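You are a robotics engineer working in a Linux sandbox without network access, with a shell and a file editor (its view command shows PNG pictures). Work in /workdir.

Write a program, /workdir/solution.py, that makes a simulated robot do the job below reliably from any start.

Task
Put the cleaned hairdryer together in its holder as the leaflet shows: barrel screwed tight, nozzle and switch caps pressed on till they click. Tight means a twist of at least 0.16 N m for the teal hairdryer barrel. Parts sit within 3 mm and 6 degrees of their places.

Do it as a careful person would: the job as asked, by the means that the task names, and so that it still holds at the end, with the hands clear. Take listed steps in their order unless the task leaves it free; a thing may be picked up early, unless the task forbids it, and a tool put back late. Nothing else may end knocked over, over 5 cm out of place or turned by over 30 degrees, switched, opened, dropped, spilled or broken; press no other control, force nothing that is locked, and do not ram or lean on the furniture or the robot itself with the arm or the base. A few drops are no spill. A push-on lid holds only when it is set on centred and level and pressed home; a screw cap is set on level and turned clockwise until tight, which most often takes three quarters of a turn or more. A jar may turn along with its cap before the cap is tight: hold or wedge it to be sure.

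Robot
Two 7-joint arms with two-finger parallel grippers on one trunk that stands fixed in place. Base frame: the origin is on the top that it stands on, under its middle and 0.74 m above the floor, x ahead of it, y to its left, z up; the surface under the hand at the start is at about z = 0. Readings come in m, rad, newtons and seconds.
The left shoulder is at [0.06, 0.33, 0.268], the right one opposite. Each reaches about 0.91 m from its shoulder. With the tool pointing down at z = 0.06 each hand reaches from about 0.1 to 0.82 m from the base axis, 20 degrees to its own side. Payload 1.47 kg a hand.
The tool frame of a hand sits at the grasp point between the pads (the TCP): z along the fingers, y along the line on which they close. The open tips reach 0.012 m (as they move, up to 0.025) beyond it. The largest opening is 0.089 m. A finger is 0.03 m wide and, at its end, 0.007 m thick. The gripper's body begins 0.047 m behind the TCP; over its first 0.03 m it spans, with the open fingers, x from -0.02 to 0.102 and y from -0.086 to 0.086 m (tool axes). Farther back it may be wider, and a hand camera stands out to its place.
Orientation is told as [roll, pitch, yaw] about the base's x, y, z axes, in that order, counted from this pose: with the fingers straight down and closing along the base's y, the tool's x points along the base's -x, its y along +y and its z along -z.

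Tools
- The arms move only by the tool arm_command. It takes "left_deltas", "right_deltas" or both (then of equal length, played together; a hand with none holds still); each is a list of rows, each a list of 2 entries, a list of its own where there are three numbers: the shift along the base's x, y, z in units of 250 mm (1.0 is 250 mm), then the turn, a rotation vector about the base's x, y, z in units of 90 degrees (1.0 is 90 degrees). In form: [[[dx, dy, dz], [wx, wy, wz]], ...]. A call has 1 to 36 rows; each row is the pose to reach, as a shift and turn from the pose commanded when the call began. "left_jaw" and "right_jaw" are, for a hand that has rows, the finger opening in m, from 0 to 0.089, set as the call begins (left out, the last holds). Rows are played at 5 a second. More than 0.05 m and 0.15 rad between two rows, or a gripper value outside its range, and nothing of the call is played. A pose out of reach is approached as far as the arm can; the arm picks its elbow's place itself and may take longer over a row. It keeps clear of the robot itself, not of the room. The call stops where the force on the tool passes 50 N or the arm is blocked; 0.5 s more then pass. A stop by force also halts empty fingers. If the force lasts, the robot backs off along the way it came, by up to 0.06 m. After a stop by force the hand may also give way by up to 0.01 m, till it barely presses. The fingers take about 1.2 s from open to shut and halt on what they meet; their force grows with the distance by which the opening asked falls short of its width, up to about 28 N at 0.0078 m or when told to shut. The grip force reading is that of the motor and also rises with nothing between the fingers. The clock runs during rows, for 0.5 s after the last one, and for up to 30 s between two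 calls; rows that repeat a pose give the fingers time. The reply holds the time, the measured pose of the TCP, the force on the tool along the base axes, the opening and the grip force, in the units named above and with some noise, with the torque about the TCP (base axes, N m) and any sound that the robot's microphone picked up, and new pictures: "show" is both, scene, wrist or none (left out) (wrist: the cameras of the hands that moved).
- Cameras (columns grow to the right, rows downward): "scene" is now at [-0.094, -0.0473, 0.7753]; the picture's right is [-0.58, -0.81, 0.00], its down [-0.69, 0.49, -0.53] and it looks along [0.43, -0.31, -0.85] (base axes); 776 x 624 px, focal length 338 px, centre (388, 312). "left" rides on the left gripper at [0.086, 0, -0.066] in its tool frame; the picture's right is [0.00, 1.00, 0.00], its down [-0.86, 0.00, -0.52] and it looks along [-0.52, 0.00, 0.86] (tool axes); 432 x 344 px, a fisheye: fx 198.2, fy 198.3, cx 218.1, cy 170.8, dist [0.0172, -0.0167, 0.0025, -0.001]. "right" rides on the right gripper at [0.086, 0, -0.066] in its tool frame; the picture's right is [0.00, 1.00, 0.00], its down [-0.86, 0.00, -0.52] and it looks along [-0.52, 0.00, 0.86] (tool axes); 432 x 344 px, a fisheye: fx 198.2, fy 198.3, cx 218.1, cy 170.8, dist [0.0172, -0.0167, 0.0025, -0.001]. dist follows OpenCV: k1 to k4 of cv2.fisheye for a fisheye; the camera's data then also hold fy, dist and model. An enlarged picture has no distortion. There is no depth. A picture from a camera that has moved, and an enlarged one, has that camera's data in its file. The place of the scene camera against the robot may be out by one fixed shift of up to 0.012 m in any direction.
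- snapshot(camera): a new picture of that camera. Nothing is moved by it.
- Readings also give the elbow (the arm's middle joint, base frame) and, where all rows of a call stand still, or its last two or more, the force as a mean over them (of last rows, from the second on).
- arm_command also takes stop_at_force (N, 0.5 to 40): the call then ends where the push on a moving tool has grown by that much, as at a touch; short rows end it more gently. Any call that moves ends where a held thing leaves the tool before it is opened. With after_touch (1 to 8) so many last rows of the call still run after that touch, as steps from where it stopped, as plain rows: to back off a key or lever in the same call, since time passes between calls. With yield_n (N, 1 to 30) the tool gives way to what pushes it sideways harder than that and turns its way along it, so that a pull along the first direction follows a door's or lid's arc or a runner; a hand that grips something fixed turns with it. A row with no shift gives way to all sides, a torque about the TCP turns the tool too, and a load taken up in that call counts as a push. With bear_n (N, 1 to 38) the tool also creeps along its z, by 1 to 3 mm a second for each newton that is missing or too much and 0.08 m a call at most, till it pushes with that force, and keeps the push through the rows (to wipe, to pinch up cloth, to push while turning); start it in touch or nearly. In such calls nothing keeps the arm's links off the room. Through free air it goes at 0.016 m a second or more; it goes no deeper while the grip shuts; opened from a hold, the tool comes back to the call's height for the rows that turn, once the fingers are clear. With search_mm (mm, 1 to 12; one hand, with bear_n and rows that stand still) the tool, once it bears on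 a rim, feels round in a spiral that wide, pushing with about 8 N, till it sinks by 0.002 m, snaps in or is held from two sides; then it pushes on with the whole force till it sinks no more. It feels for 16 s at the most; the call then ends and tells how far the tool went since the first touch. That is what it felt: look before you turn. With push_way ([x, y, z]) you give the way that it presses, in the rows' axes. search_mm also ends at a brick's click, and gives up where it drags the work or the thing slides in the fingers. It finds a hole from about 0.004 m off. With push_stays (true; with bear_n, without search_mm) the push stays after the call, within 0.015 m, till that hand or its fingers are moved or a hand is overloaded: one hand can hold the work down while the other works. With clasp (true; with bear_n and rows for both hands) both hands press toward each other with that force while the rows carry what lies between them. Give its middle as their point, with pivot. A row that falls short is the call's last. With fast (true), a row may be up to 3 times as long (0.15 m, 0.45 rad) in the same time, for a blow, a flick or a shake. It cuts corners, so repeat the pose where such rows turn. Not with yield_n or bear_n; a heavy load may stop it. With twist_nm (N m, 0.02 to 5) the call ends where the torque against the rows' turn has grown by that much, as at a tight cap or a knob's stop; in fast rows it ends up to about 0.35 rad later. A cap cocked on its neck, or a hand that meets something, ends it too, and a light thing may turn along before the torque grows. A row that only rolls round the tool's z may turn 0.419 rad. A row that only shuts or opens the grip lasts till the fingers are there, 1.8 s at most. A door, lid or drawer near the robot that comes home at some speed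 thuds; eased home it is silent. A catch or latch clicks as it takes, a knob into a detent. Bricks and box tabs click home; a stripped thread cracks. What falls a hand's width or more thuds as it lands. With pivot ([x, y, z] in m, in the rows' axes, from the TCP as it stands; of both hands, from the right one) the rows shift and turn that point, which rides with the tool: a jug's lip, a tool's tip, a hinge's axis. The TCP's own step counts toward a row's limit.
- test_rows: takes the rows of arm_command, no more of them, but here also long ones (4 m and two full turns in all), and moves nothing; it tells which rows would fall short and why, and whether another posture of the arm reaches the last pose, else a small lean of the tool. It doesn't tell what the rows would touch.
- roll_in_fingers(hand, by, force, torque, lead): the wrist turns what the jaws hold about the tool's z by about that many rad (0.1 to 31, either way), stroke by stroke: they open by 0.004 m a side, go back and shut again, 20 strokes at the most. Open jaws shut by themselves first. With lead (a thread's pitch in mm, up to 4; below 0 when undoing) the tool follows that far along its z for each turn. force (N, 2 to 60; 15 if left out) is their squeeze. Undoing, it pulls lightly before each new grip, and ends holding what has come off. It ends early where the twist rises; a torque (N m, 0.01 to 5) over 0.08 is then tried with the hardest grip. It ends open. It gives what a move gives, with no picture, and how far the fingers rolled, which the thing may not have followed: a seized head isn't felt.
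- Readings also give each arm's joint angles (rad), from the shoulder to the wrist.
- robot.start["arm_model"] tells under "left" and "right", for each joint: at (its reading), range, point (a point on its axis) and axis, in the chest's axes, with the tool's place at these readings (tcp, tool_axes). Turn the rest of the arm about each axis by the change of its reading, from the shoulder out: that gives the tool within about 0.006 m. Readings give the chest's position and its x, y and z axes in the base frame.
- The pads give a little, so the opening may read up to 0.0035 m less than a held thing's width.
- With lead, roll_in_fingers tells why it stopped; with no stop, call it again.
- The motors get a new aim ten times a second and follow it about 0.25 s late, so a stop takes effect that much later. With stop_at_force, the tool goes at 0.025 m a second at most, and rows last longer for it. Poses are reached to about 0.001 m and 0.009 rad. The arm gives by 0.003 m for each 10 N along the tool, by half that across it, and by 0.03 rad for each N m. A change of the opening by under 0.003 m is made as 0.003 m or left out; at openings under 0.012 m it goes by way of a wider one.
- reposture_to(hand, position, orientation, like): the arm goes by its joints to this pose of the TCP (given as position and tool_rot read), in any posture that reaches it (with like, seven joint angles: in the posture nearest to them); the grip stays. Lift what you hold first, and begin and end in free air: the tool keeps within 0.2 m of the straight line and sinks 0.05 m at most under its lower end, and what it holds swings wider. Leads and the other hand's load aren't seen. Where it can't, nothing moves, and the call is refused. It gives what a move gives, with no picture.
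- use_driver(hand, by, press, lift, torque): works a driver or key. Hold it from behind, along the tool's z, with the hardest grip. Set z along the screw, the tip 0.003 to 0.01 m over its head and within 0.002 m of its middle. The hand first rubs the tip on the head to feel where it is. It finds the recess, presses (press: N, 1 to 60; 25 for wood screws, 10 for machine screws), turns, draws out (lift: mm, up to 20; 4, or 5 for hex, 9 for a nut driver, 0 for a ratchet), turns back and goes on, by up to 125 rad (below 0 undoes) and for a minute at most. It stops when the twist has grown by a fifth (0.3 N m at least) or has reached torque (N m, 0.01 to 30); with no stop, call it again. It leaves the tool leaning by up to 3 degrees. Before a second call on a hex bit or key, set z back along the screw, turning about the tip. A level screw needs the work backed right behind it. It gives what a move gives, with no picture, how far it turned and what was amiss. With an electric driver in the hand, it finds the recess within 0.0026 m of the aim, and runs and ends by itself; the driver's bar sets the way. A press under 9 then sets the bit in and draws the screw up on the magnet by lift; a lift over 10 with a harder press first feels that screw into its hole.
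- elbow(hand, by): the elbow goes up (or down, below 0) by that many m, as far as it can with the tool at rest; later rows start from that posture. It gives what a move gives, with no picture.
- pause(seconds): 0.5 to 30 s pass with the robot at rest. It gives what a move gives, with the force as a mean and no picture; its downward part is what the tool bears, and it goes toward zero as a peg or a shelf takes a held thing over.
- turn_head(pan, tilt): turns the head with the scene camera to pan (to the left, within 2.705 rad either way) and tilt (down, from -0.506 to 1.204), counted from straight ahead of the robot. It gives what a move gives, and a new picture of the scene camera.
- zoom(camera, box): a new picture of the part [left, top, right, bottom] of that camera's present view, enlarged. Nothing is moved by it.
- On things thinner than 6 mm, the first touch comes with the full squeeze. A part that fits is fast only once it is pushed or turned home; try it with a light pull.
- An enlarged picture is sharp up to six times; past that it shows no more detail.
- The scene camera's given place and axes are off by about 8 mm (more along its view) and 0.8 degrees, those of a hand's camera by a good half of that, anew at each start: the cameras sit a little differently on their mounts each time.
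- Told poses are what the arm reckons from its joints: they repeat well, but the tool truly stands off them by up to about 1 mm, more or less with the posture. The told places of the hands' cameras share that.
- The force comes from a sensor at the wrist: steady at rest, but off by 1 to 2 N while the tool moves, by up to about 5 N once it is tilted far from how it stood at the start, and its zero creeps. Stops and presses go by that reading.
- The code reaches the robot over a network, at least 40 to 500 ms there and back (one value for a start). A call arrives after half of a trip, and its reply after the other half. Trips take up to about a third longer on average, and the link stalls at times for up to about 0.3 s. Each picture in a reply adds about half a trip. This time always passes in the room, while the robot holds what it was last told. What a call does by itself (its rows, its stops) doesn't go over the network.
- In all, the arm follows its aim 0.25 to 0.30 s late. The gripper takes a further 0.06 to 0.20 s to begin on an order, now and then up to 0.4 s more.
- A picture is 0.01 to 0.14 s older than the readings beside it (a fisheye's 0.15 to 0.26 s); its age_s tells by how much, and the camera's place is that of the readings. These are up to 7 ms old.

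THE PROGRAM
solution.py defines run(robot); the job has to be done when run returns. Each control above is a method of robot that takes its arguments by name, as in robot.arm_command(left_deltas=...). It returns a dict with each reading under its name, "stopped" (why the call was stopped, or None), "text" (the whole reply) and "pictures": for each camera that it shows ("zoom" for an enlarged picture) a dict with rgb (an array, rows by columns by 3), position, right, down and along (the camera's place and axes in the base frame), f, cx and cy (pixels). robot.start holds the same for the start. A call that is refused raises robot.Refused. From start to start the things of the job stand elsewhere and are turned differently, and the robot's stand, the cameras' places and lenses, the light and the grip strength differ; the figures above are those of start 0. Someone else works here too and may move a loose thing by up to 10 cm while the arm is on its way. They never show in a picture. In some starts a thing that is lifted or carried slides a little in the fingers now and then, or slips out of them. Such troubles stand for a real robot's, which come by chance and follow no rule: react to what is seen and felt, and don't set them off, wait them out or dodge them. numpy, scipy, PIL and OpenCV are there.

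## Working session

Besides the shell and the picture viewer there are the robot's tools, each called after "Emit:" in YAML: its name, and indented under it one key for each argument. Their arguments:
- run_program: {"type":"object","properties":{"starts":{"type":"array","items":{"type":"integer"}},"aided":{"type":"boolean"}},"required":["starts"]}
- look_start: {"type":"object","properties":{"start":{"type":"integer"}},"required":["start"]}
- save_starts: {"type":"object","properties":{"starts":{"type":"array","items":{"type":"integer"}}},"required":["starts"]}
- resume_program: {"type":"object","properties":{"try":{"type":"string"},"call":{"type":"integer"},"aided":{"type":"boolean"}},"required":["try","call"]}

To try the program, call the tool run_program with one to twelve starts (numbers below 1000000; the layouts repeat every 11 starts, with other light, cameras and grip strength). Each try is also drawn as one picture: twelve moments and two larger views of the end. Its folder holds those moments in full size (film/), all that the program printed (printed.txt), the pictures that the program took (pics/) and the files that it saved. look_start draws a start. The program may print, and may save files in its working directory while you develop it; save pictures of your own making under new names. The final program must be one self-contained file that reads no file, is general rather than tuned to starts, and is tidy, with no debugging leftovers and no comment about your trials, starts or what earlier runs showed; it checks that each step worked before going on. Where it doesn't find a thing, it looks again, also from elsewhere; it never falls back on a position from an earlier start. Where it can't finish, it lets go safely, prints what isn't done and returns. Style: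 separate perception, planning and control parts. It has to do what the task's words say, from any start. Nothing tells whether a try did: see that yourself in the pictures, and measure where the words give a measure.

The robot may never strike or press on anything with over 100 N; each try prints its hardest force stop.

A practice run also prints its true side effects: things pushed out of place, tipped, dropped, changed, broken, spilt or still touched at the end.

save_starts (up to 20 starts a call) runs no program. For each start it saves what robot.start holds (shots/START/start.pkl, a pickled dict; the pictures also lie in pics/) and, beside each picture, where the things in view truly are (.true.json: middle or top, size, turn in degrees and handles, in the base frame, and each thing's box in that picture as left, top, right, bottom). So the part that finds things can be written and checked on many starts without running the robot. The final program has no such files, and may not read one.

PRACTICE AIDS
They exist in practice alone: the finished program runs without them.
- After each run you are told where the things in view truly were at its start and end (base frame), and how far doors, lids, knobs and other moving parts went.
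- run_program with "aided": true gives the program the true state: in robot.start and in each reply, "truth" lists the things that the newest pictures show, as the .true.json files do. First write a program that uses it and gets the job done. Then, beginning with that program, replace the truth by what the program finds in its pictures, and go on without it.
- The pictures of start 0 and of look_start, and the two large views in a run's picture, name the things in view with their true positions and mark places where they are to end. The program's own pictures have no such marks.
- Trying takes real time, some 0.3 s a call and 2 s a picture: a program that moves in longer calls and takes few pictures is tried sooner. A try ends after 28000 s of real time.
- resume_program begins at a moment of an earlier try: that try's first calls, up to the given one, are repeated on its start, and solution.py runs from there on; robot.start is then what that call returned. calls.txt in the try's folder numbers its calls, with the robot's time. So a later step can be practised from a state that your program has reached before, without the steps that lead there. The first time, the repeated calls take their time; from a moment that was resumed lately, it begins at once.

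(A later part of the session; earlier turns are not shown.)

Emit:
run_program:
  starts: [200,201,202,203,204,205]

```text
start 200: the program ran to its end; ended at 948 s after 441 calls; force stops 0; side effects: none; picture: runs/038_start200/film.png
truly, at the start (base frame, m): teal hairdryer housing middle [0.138, -0.192, 0.027], turned 156.0 degrees; white lint filter middle [0.416, -0.086, 0.011], turned 64.0 degrees; hairdryer fan motor middle [0.201, -0.063, 0.033], turned -71.0 degrees; copper heater coil middle [0.43, 0.015, 0.034], turned -116.0 degrees; beige mica sleeve middle [0.377, -0.494, 0.046], turned 55.0 degrees; steel front grille middle [0.428, -0.354, 0.008], turned -32.0 degrees; teal hairdryer barrel middle [0.29, -0.461, 0.053], turned -103.0 degrees; black hairdryer nozzle middle [0.224, -0.35, 0.031], turned 174.0 degrees; red switch cap middle [0.16, 0.061, 0.007], turned 63.0 degrees; blue switch cap middle [0.278, -0.043, 0.007], turned -51.0 degrees; leaflet middle [0.592, -0.22, 0.133], turned -90.0 degrees; pink gift box lid flap middle [0.315, 0.123, 0.002], turned to 0.0 degrees (shut 90.0, open 0.0); empty tissue box middle [0.71, -0.2, 0.441], turned 94.0 degrees; pink gift box left lid wing middle [0.421, 0.221, 0.002], turned to 0.0 degrees (shut 90.0, open 0.0); snake plant middle [0.7, -0.57, 0.575], turned 90.0 degrees; pink gift box lid middle [0.315, 0.224, 0.002], turned to 0.0 degrees (shut 90.0, open 0.0)
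truly, at the end (base frame, m): teal hairdryer housing middle [0.336, -0.252, 0.039], turned -90.0 degrees; white lint filter middle [0.336, -0.191, 0.026], turned 34.0 degrees; hairdryer fan motor middle [0.336, -0.191, 0.053], turned -102.0 degrees; copper heater coil middle [0.336, -0.192, 0.106], turned -149.0 degrees; beige mica sleeve middle [0.335, -0.191, 0.095], turned 116.0 degrees; steel front grille middle [0.336, -0.191, 0.162], turned 45.0 degrees; teal hairdryer barrel middle [0.336, -0.191, 0.109], turned 98.0 degrees; black hairdryer nozzle middle [0.335, -0.191, 0.177], turned -89.0 degrees; red switch cap middle [0.336, -0.253, 0.05], turned -12.0 degrees; blue switch cap middle [0.336, -0.289, 0.05], turned -155.0 degrees; pink gift box right side middle [0.199, 0.442, 0.002], turned to 0.0 degrees (shut 90.0, open 0.0); pink gift box wall top middle [0.315, 0.581, 0.002], turned to -0.0 degrees (shut 90.0, open 0.0); pink gift box inner wall middle [0.315, 0.608, 0.002], turned to -0.0 degrees (shut 90.0, open 0.0); pink gift box front wall middle [0.315, 0.553, 0.002], turned to -0.0 degrees (shut 90.0, open 0.0); pink gift box middle [0.315, 0.442, 0.002], turned -180.0 degrees; pink gift box right back ear middle [0.199, 0.331, 0.002], turned to 0.0 degrees (shut 90.0, open 0.0)
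truly, parts that move: pink gift box lid flap turns from 90 (shut) to 0 (open) degrees: 0 at the start, 0 to 0 on the way, 0 at the end; pink gift box left lid wing turns from 90 (shut) to 0 (open) degrees: 0 at the start, 0 to 0 on the way, 0 at the end; pink gift box lid turns from 90 (shut) to 0 (open) degrees: 0 at the start, 0 to 0 on the way, 0 at the end; pink gift box right side turns from 90 (shut) to 0 (open) degrees: 0 at the start, 0 to 0 on the way, 0 at the end; pink gift box wall top turns from 90 (shut) to 0 (open) degrees: -0 at the start, -0 to -0 on the way, -0 at the end; pink gift box inner wall turns from 90 (shut) to 0 (open) degrees: -0 at the start, -0 to -0 on the way, -0 at the end; pink gift box front wall turns from 90 (shut) to 0 (open) degrees: -0 at the start, -0 to -0 on the way, -0 at the end; pink gift box right back ear turns from 90 (shut) to 0 (open) degrees: 0 at the start, 0 to 0 on the way, 0 at the end
The housing is in its place.
The filter is in its place.
The motor is in its place.
The coil is in its place.
The sleeve is in its place.
The barrel is tight at 0.28 N m.
The barrel is in its place.
The grille is in its place.
The nozzle has clicked home.
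The nozzle is in its place.
The red cap has clicked home.
The red cap is in its place.
The blue cap has clicked home.
The blue cap is in its place.
The hairdryer is put together.

start 201: the program ran to its end; ended at 1327 s after 721 calls; force stops 0; side effects: none; picture: runs/038_start201/film.png
truly, at the start (base frame, m): teal hairdryer housing middle [0.217, -0.373, 0.027], turned -88.0 degrees; white lint filter middle [0.252, -0.11, 0.011], turned -8.0 degrees; hairdryer fan motor middle [0.42, -0.255, 0.033], turned 130.0 degrees; copper heater coil middle [0.331, -0.216, 0.034], turned 13.0 degrees; beige mica sleeve middle [0.39, -0.631, 0.046], turned -179.0 degrees; steel front grille middle [0.429, -0.338, 0.008], turned -158.0 degrees; teal hairdryer barrel middle [0.246, -0.638, 0.028], turned -145.0 degrees; black hairdryer nozzle middle [0.079, -0.449, 0.031], turned -129.0 degrees; red switch cap middle [0.157, -0.224, 0.007], turned -13.0 degrees; blue switch cap middle [0.271, -0.2, 0.007], turned 26.0 degrees; pink gift box lid flap middle [0.315, -0.027, 0.002], turned to 0.0 degrees (shut 90.0, open 0.0); pink gift box left lid wing middle [0.421, 0.071, 0.002], turned to 0.0 degrees (shut 90.0, open 0.0); pink gift box lid middle [0.315, 0.074, 0.002], turned to 0.0 degrees (shut 90.0, open 0.0); pink gift box right lid wing middle [0.209, 0.071, 0.002], turned to 0.0 degrees (shut 90.0, open 0.0); pink gift box left back ear middle [0.431, 0.181, 0.002], turned to 0.0 degrees (shut 90.0, open 0.0); pink gift box back wall middle [0.315, 0.18, 0.002], turned to -0.0 degrees (shut 90.0, open 0.0)
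truly, at the end (base frame, m): teal hairdryer housing middle [0.335, -0.403, 0.039], turned -90.0 degrees; white lint filter middle [0.335, -0.341, 0.026], turned -52.0 degrees; hairdryer fan motor middle [0.335, -0.341, 0.053], turned 131.0 degrees; copper heater coil middle [0.335, -0.341, 0.106], turned -29.0 degrees; beige mica sleeve middle [0.336, -0.341, 0.095], turned -133.0 degrees; steel front grille middle [0.336, -0.342, 0.162], turned 158.0 degrees; teal hairdryer barrel middle [0.335, -0.342, 0.109], turned -62.0 degrees; black hairdryer nozzle middle [0.335, -0.342, 0.177], turned -90.0 degrees; red switch cap middle [0.335, -0.404, 0.05], turned -88.0 degrees; blue switch cap middle [0.336, -0.44, 0.05], turned -20.0 degrees; pink gift box right front ear middle [0.199, 0.404, 0.002], turned to -0.0 degrees (shut 90.0, open 0.0); pink gift box inner wall middle [0.315, 0.458, 0.002], turned to -0.0 degrees (shut 90.0, open 0.0); pink gift box wall top middle [0.315, 0.431, 0.002], turned to -0.0 degrees (shut 90.0, open 0.0); pink gift box front wall middle [0.315, 0.403, 0.002], turned to -0.0 degrees (shut 90.0, open 0.0); pink gift box right side middle [0.199, 0.292, 0.002], turned to 0.0 degrees (shut 90.0, open 0.0)
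truly, parts that move: pink gift box lid flap turns from 90 (shut) to 0 (open) degrees: 0 at the start, 0 to 0 on the way, 0 at the end; pink gift box left lid wing turns from 90 (shut) to 0 (open) degrees: 0 at the start, 0 to 0 on the way, 0 at the end; pink gift box lid turns from 90 (shut) to 0 (open) degrees: 0 at the start, 0 to 0 on the way, 0 at the end; pink gift box right lid wing turns from 90 (shut) to 0 (open) degrees: 0 at the start, 0 to 0 on the way, 0 at the end; pink gift box left back ear turns from 90 (shut) to 0 (open) degrees: 0 at the start, 0 to 0 on the way, 0 at the end; pink gift box back wall turns from 90 (shut) to 0 (open) degrees: -0 at the start, -0 to -0 on the way, -0 at the end; pink gift box right front ear turns from 90 (shut) to 0 (open) degrees: -0 at the start, -0 to -0 on the way, -0 at the end; pink gift box inner wall turns from 90 (shut) to 0 (open) degrees: -0 at the start, -0 to -0 on the way, -0 at the end
Setback: the housing is not where it was.
The housing is in its place.
The filter is in its place.
The motor is in its place.
The coil is in its place.
The sleeve is in its place.
Setback: the fingers met something on their way to the barrel.
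Setback: the part has slipped out of the fingers.
The barrel is tight at 0.29 N m.
The barrel is in its place.
The grille is in its place.
Setback: the part has slipped out of the fingers.
Setback: the part has slipped out of the fingers.
The nozzle has clicked home.
The nozzle is in its place.
The red cap has clicked home.
The red cap is in its place.
The blue cap has clicked home.
The blue cap is in its place.
The hairdryer is put together.

start 202: the program ran to its end; ended at 1140 s after 500 calls; force stops 0; side effects: none; picture: runs/038_start202/film.png
truly, at the start (base frame, m): teal hairdryer housing middle [0.143, -0.129, 0.027], turned 65.0 degrees; white lint filter middle [0.207, -0.344, 0.011], turned 46.0 degrees; hairdryer fan motor middle [0.301, -0.159, 0.033], turned -18.0 degrees; copper heater coil middle [0.414, -0.052, 0.034], turned -32.0 degrees; beige mica sleeve middle [0.436, -0.597, 0.046], turned 105.0 degrees; steel front grille middle [0.204, -0.427, 0.008], turned -172.0 degrees; teal hairdryer barrel middle [0.445, -0.214, 0.029], turned 78.0 degrees; black hairdryer nozzle middle [0.346, -0.535, 0.031], turned -60.0 degrees; red switch cap middle [0.356, -0.038, 0.007], turned -63.0 degrees; blue switch cap middle [0.405, -0.155, 0.007], turned 178.0 degrees; pink gift box left lid wing middle [0.421, 0.121, 0.002], turned to 0.0 degrees (shut 90.0, open 0.0); pink gift box lid flap middle [0.315, 0.023, 0.002], turned to 0.0 degrees (shut 90.0, open 0.0); desk bell button middle [0.7, 0.05, 0.463], slid to -0.0 (shut 0.0, open 0.006); pink gift box lid middle [0.315, 0.124, 0.002], turned to 0.0 degrees (shut 90.0, open 0.0); pink gift box left back ear middle [0.431, 0.231, 0.002], turned to 0.0 degrees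 (shut 90.0, open 0.0); leaflet middle [0.592, -0.32, 0.133], turned -90.0 degrees
truly, at the end (base frame, m): teal hairdryer housing middle [0.336, -0.353, 0.039], turned -90.0 degrees; white lint filter middle [0.336, -0.291, 0.026], turned 122.0 degrees; hairdryer fan motor middle [0.335, -0.291, 0.053], turned -32.0 degrees; copper heater coil middle [0.336, -0.291, 0.106], turned -89.0 degrees; beige mica sleeve middle [0.336, -0.292, 0.095], turned 151.0 degrees; steel front grille middle [0.336, -0.291, 0.162], turned -97.0 degrees; teal hairdryer barrel middle [0.335, -0.292, 0.109], turned 81.0 degrees; black hairdryer nozzle middle [0.335, -0.292, 0.177], turned -89.0 degrees; red switch cap middle [0.336, -0.354, 0.05], turned -48.0 degrees; blue switch cap middle [0.336, -0.39, 0.05], turned 59.0 degrees; pink gift box inner wall middle [0.315, 0.508, 0.002], turned to -0.0 degrees (shut 90.0, open 0.0); pink gift box wall top middle [0.315, 0.481, 0.002], turned to -0.0 degrees (shut 90.0, open 0.0); pink gift box front wall middle [0.315, 0.453, 0.002], turned to -0.0 degrees (shut 90.0, open 0.0); pink gift box right side middle [0.199, 0.342, 0.002], turned to 0.0 degrees (shut 90.0, open 0.0); pink gift box middle [0.315, 0.342, 0.002], turned -180.0 degrees; pink gift box left front ear middle [0.431, 0.454, 0.002], turned to -0.0 degrees (shut 90.0, open 0.0)
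truly, parts that move: pink gift box left lid wing turns from 90 (shut) to 0 (open) degrees: 0 at the start, 0 to 0 on the way, 0 at the end; pink gift box lid flap turns from 90 (shut) to 0 (open) degrees: 0 at the start, 0 to 0 on the way, 0 at the end; desk bell button slides from 0 (shut) to 6 (open) mm: -0 at the start, -0 to -0 on the way, -0 at the end; pink gift box lid turns from 90 (shut) to 0 (open) degrees: 0 at the start, 0 to 0 on the way, 0 at the end; pink gift box left back ear turns from 90 (shut) to 0 (open) degrees: 0 at the start, 0 to 0 on the way, 0 at the end; pink gift box inner wall turns from 90 (shut) to 0 (open) degrees: -0 at the start, -0 to -0 on the way, -0 at the end; pink gift box wall top turns from 90 (shut) to 0 (open) degrees: -0 at the start, -0 to -0 on the way, -0 at the end; pink gift box front wall turns from 90 (shut) to 0 (open) degrees: -0 at the start, -0 to -0 on the way, -0 at the end
The housing is in its place.
The filter is in its place.
The motor is in its place.
Setback: the part has slipped out of the fingers.
The coil is in its place.
The sleeve is in its place.
The barrel is tight at 0.27 N m.
The barrel is in its place.
The grille is in its place.
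The nozzle has clicked home.
The nozzle is in its place.
The red cap has clicked home.
The red cap is in its place.
The blue cap has clicked home.
The blue cap is in its place.
The hairdryer is put together.

start 203: the program ran to its end; ended at 974 s after 473 calls; force stops 0; side effects: none; picture: runs/038_start203/film.png
truly, at the start (base frame, m): teal hairdryer housing middle [0.193, -0.263, 0.027], turned 87.0 degrees; white lint filter middle [0.489, -0.045, 0.011], turned -92.0 degrees; hairdryer fan motor middle [0.296, -0.153, 0.033], turned 97.0 degrees; copper heater coil middle [0.232, -0.091, 0.034], turned -90.0 degrees; beige mica sleeve middle [0.429, -0.39, 0.046], turned -73.0 degrees; steel front grille middle [0.433, -0.315, 0.008], turned -33.0 degrees; teal hairdryer barrel middle [0.344, -0.574, 0.028], turned -179.0 degrees; black hairdryer nozzle middle [0.537, -0.601, 0.031], turned -36.0 degrees; red switch cap middle [0.367, -0.138, 0.007], turned 13.0 degrees; blue switch cap middle [0.189, -0.434, 0.007], turned 91.0 degrees; pink gift box lid flap middle [0.315, 0.023, 0.002], turned to 0.0 degrees (shut 90.0, open 0.0); leaflet middle [0.592, -0.32, 0.133], turned -90.0 degrees; pink gift box left lid wing middle [0.421, 0.121, 0.002], turned to 0.0 degrees (shut 90.0, open 0.0); snake plant middle [0.7, -0.67, 0.575], turned 90.0 degrees; pink gift box lid middle [0.315, 0.124, 0.002], turned to 0.0 degrees (shut 90.0, open 0.0); empty tissue box middle [0.71, -0.3, 0.441], turned 94.0 degrees
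truly, at the end (base frame, m): teal hairdryer housing middle [0.335, -0.353, 0.039], turned -90.0 degrees; white lint filter middle [0.336, -0.292, 0.026], turned -91.0 degrees; hairdryer fan motor middle [0.336, -0.292, 0.053], turned 68.0 degrees; copper heater coil middle [0.336, -0.292, 0.106], turned -90.0 degrees; beige mica sleeve middle [0.335, -0.292, 0.095], turned -73.0 degrees; steel front grille middle [0.336, -0.292, 0.162], turned -32.0 degrees; teal hairdryer barrel middle [0.335, -0.292, 0.109], turned 14.0 degrees; black hairdryer nozzle middle [0.335, -0.292, 0.177], turned 89.0 degrees; red switch cap middle [0.335, -0.354, 0.05], turned -122.0 degrees; blue switch cap middle [0.335, -0.39, 0.05], turned 121.0 degrees; pink gift box right front ear middle [0.199, 0.454, 0.002], turned to -0.0 degrees (shut 90.0, open 0.0); pink gift box inner wall middle [0.315, 0.508, 0.002], turned to -0.0 degrees (shut 90.0, open 0.0); pink gift box wall top middle [0.315, 0.481, 0.002], turned to -0.0 degrees (shut 90.0, open 0.0); pink gift box front wall middle [0.315, 0.453, 0.002], turned to -0.0 degrees (shut 90.0, open 0.0); pink gift box right side middle [0.199, 0.342, 0.002], turned to 0.0 degrees (shut 90.0, open 0.0); pink gift box middle [0.315, 0.342, 0.002], turned -180.0 degrees
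truly, parts that move: pink gift box lid flap turns from 90 (shut) to 0 (open) degrees: 0 at the start, 0 to 0 on the way, 0 at the end; pink gift box left lid wing turns from 90 (shut) to 0 (open) degrees: 0 at the start, 0 to 0 on the way, 0 at the end; pink gift box lid turns from 90 (shut) to 0 (open) degrees: 0 at the start, 0 to 0 on the way, 0 at the end; pink gift box right front ear turns from 90 (shut) to 0 (open) degrees: -0 at the start, -0 to -0 on the way, -0 at the end; pink gift box inner wall turns from 90 (shut) to 0 (open) degrees: -0 at the start, -0 to -0 on the way, -0 at the end; pink gift box wall top turns from 90 (shut) to 0 (open) degrees: -0 at the start, -0 to -0 on the way, -0 at the end; pink gift box front wall turns from 90 (shut) to 0 (open) degrees: -0 at the start, -0 to -0 on the way, -0 at the end; pink gift box right side turns from 90 (shut) to 0 (open) degrees: 0 at the start, 0 to 0 on the way, 0 at the end
The housing is in its place.
The filter is in its place.
The motor is in its place.
The coil is in its place.
The sleeve is in its place.
The barrel is tight at 0.27 N m.
The barrel is in its place.
The grille is in its place.
The fingers can't get round the nozzle, so they shift it first.
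The nozzle has clicked home.
The nozzle is in its place.
The red cap has clicked home.
The red cap is in its place.
The blue cap has clicked home.
The blue cap is in its place.
The hairdryer is put together.

start 204: the program ran to its end; ended at 1105 s after 532 calls; force stops 0; side effects: none; picture: runs/038_start204/film.png
truly, at the start (base frame, m): teal hairdryer housing middle [0.183, -0.494, 0.027], turned -121.0 degrees; white lint filter middle [0.424, -0.205, 0.011], turned 93.0 degrees; hairdryer fan motor middle [0.364, -0.277, 0.033], turned 99.0 degrees; copper heater coil middle [0.132, -0.175, 0.034], turned 47.0 degrees; beige mica sleeve middle [0.438, -0.705, 0.046], turned -28.0 degrees; steel front grille middle [0.447, -0.382, 0.008], turned 92.0 degrees; teal hairdryer barrel middle [0.417, -0.581, 0.028], turned 96.0 degrees; black hairdryer nozzle middle [0.36, -0.7, 0.031], turned -179.0 degrees; red switch cap middle [0.436, -0.105, 0.007], turned 135.0 degrees; blue switch cap middle [0.513, -0.169, 0.007], turned -166.0 degrees; desk bell middle [0.7, -0.05, 0.428], turned 90.0 degrees; desk bell button middle [0.7, -0.05, 0.463], slid to -0.0 (shut 0.0, open 0.006); pink gift box left lid wing middle [0.421, 0.021, 0.002], turned to 0.0 degrees (shut 90.0, open 0.0); pink gift box left back ear middle [0.431, 0.131, 0.002], turned to 0.0 degrees (shut 90.0, open 0.0); pink gift box lid middle [0.315, 0.024, 0.002], turned to 0.0 degrees (shut 90.0, open 0.0); pink gift box lid flap middle [0.315, -0.077, 0.002], turned to 0.0 degrees (shut 90.0, open 0.0)
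truly, at the end (base frame, m): teal hairdryer housing middle [0.335, -0.453, 0.039], turned -90.0 degrees; white lint filter middle [0.335, -0.391, 0.026], turned 48.0 degrees; hairdryer fan motor middle [0.335, -0.391, 0.053], turned 68.0 degrees; copper heater coil middle [0.335, -0.391, 0.106], turned -31.0 degrees; beige mica sleeve middle [0.335, -0.391, 0.095], turned -11.0 degrees; steel front grille middle [0.336, -0.392, 0.162], turned 123.0 degrees; teal hairdryer barrel middle [0.335, -0.392, 0.109], turned 123.0 degrees; black hairdryer nozzle middle [0.335, -0.392, 0.177], turned 89.0 degrees; red switch cap middle [0.335, -0.454, 0.05], turned -30.0 degrees; blue switch cap middle [0.335, -0.49, 0.05], turned 41.0 degrees; pink gift box right front ear middle [0.199, 0.354, 0.002], turned to -0.0 degrees (shut 90.0, open 0.0); pink gift box inner wall middle [0.315, 0.408, 0.002], turned to -0.0 degrees (shut 90.0, open 0.0); pink gift box wall top middle [0.315, 0.381, 0.002], turned to -0.0 degrees (shut 90.0, open 0.0); pink gift box front wall middle [0.315, 0.353, 0.002], turned to -0.0 degrees (shut 90.0, open 0.0)
truly, parts that move: desk bell button slides from 0 (shut) to 6 (open) mm: -0 at the start, -0 to -0 on the way, -0 at the end; pink gift box left lid wing turns from 90 (shut) to 0 (open) degrees: 0 at the start, 0 to 0 on the way, 0 at the end; pink gift box left back ear turns from 90 (shut) to 0 (open) degrees: 0 at the start, 0 to 0 on the way, 0 at the end; pink gift box lid turns from 90 (shut) to 0 (open) degrees: 0 at the start, 0 to 0 on the way, 0 at the end; pink gift box lid flap turns from 90 (shut) to 0 (open) degrees: 0 at the start, 0 to 0 on the way, 0 at the end; pink gift box right front ear turns from 90 (shut) to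 0 (open) degrees: -0 at the start, -0 to -0 on the way, -0 at the end; pink gift box inner wall turns from 90 (shut) to 0 (open) degrees: -0 at the start, -0 to -0 on the way, -0 at the end; pink gift box wall top turns from 90 (shut) to 0 (open) degrees: -0 at the start, -0 to -0 on the way, -0 at the end
The housing is in its place.
The filter is in its place.
The motor is in its place.
The coil has slid by 2.3 mm and 1 degrees in the fingers.
The coil is in its place.
The sleeve is in its place.
The barrel has slid by 1.7 mm and 0 degrees in the fingers.
The barrel is tight at 0.27 N m.
The barrel is in its place.
The grille is in its place.
The nozzle has slid by 0.7 mm and 5 degrees in the fingers.
Setback: the nozzle no longer sits well in the fingers.
The nozzle has clicked home.
The nozzle is in its place.
The red cap has clicked home.
The red cap is in its place.
The blue cap has clicked home.
The blue cap is in its place.
The hairdryer is put together.

start 205: the program ran to its end; ended at 1051 s after 510 calls; force stops 0; side effects: none; picture: runs/038_start205/film.png
truly, at the start (base frame, m): teal hairdryer housing middle [0.173, -0.171, 0.027], turned -169.0 degrees; white lint filter middle [0.409, -0.142, 0.011], turned -59.0 degrees; hairdryer fan motor middle [0.207, -0.28, 0.033], turned 138.0 degrees; copper heater coil middle [0.319, -0.176, 0.034], turned -39.0 degrees; beige mica sleeve middle [0.336, -0.554, 0.046], turned 162.0 degrees; steel front grille middle [0.433, -0.306, 0.008], turned -29.0 degrees; teal hairdryer barrel middle [0.203, -0.567, 0.028], turned 91.0 degrees; black hairdryer nozzle middle [0.242, -0.477, 0.031], turned 95.0 degrees; red switch cap middle [0.424, -0.217, 0.007], turned 106.0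 degrees; blue switch cap middle [0.403, -0.037, 0.007], turned -102.0 degrees; desk bell middle [0.7, 0.05, 0.428], turned 90.0 degrees; leaflet middle [0.587, -0.29, 0.133], turned -91.0 degrees; pink gift box lid flap middle [0.315, 0.023, 0.002], turned to 0.0 degrees (shut 90.0, open 0.0); pink gift box left lid wing middle [0.421, 0.121, 0.002], turned to 0.0 degrees (shut 90.0, open 0.0); empty tissue box middle [0.71, -0.3, 0.441], turned 94.0 degrees; pink gift box lid middle [0.315, 0.124, 0.002], turned to 0.0 degrees (shut 90.0, open 0.0)
truly, at the end (base frame, m): teal hairdryer housing middle [0.336, -0.351, 0.039], turned -90.0 degrees; white lint filter middle [0.335, -0.29, 0.026], turned -104.0 degrees; hairdryer fan motor middle [0.337, -0.291, 0.053], turned 134.0 degrees; copper heater coil middle [0.337, -0.291, 0.106], turned -29.0 degrees; beige mica sleeve middle [0.337, -0.29, 0.095], turned -138.0 degrees; steel front grille middle [0.336, -0.291, 0.162], turned 133.0 degrees; teal hairdryer barrel middle [0.336, -0.29, 0.109], turned 159.0 degrees; black hairdryer nozzle middle [0.336, -0.29, 0.177], turned -90.0 degrees; red switch cap middle [0.336, -0.352, 0.05], turned -28.0 degrees; blue switch cap middle [0.336, -0.388, 0.05], turned 107.0 degrees; pink gift box right front ear middle [0.199, 0.454, 0.002], turned to -0.0 degrees (shut 90.0, open 0.0); pink gift box inner wall middle [0.315, 0.508, 0.002], turned to -0.0 degrees (shut 90.0, open 0.0); pink gift box wall top middle [0.315, 0.481, 0.002], turned to -0.0 degrees (shut 90.0, open 0.0); pink gift box front wall middle [0.315, 0.453, 0.002], turned to -0.0 degrees (shut 90.0, open 0.0); pink gift box right side middle [0.199, 0.342, 0.002], turned to 0.0 degrees (shut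 90.0, open 0.0)
truly, parts that move: pink gift box lid flap turns from 90 (shut) to 0 (open) degrees: 0 at the start, 0 to 0 on the way, 0 at the end; pink gift box left lid wing turns from 90 (shut) to 0 (open) degrees: 0 at the start, 0 to 0 on the way, 0 at the end; pink gift box lid turns from 90 (shut) to 0 (open) degrees: 0 at the start, 0 to 0 on the way, 0 at the end; pink gift box right front ear turns from 90 (shut) to 0 (open) degrees: -0 at the start, -0 to -0 on the way, -0 at the end; pink gift box inner wall turns from 90 (shut) to 0 (open) degrees: -0 at the start, -0 to -0 on the way, -0 at the end; pink gift box wall top turns from 90 (shut) to 0 (open) degrees: -0 at the start, -0 to -0 on the way, -0 at the end; pink gift box front wall turns from 90 (shut) to 0 (open) degrees: -0 at the start, -0 to -0 on the way, -0 at the end; pink gift box right side turns from 90 (shut) to 0 (open) degrees: 0 at the start, 0 to 0 on the way, 0 at the end
The housing is in its place.
The filter is in its place.
The motor has caught 5.5 mm too high.
The motor has slid by 4.8 mm and 1 degrees in the fingers.
The motor is in its place.
The coil is in its place.
The sleeve is in its place.
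The barrel is tight at 0.28 N m.
The barrel is in its place.
Setback: the grille is not where it was.
The grille is in its place.
The nozzle has clicked home.
The nozzle is in its place.
The red cap has clicked home.
The red cap is in its place.
The blue cap has clicked home.
The blue cap is in its place.
The hairdryer is put together.
```

```bash
cd /workdir; ls runs/038_start201; sed -n 1,5p runs/038_start201/calls.txt | cut -c1-200; grep -n -i "stopped\|left the" runs/038_start201/calls.txt | cut -c1-200 | head -40
```

```text
calls.txt
film
film.png
pics
printed.txt
solution.py
1 5.8 s arm_command
2 7.6 s arm_command
3 10.7 s arm_command
4 10.8 s zoom
5 12.7 s arm_command
```

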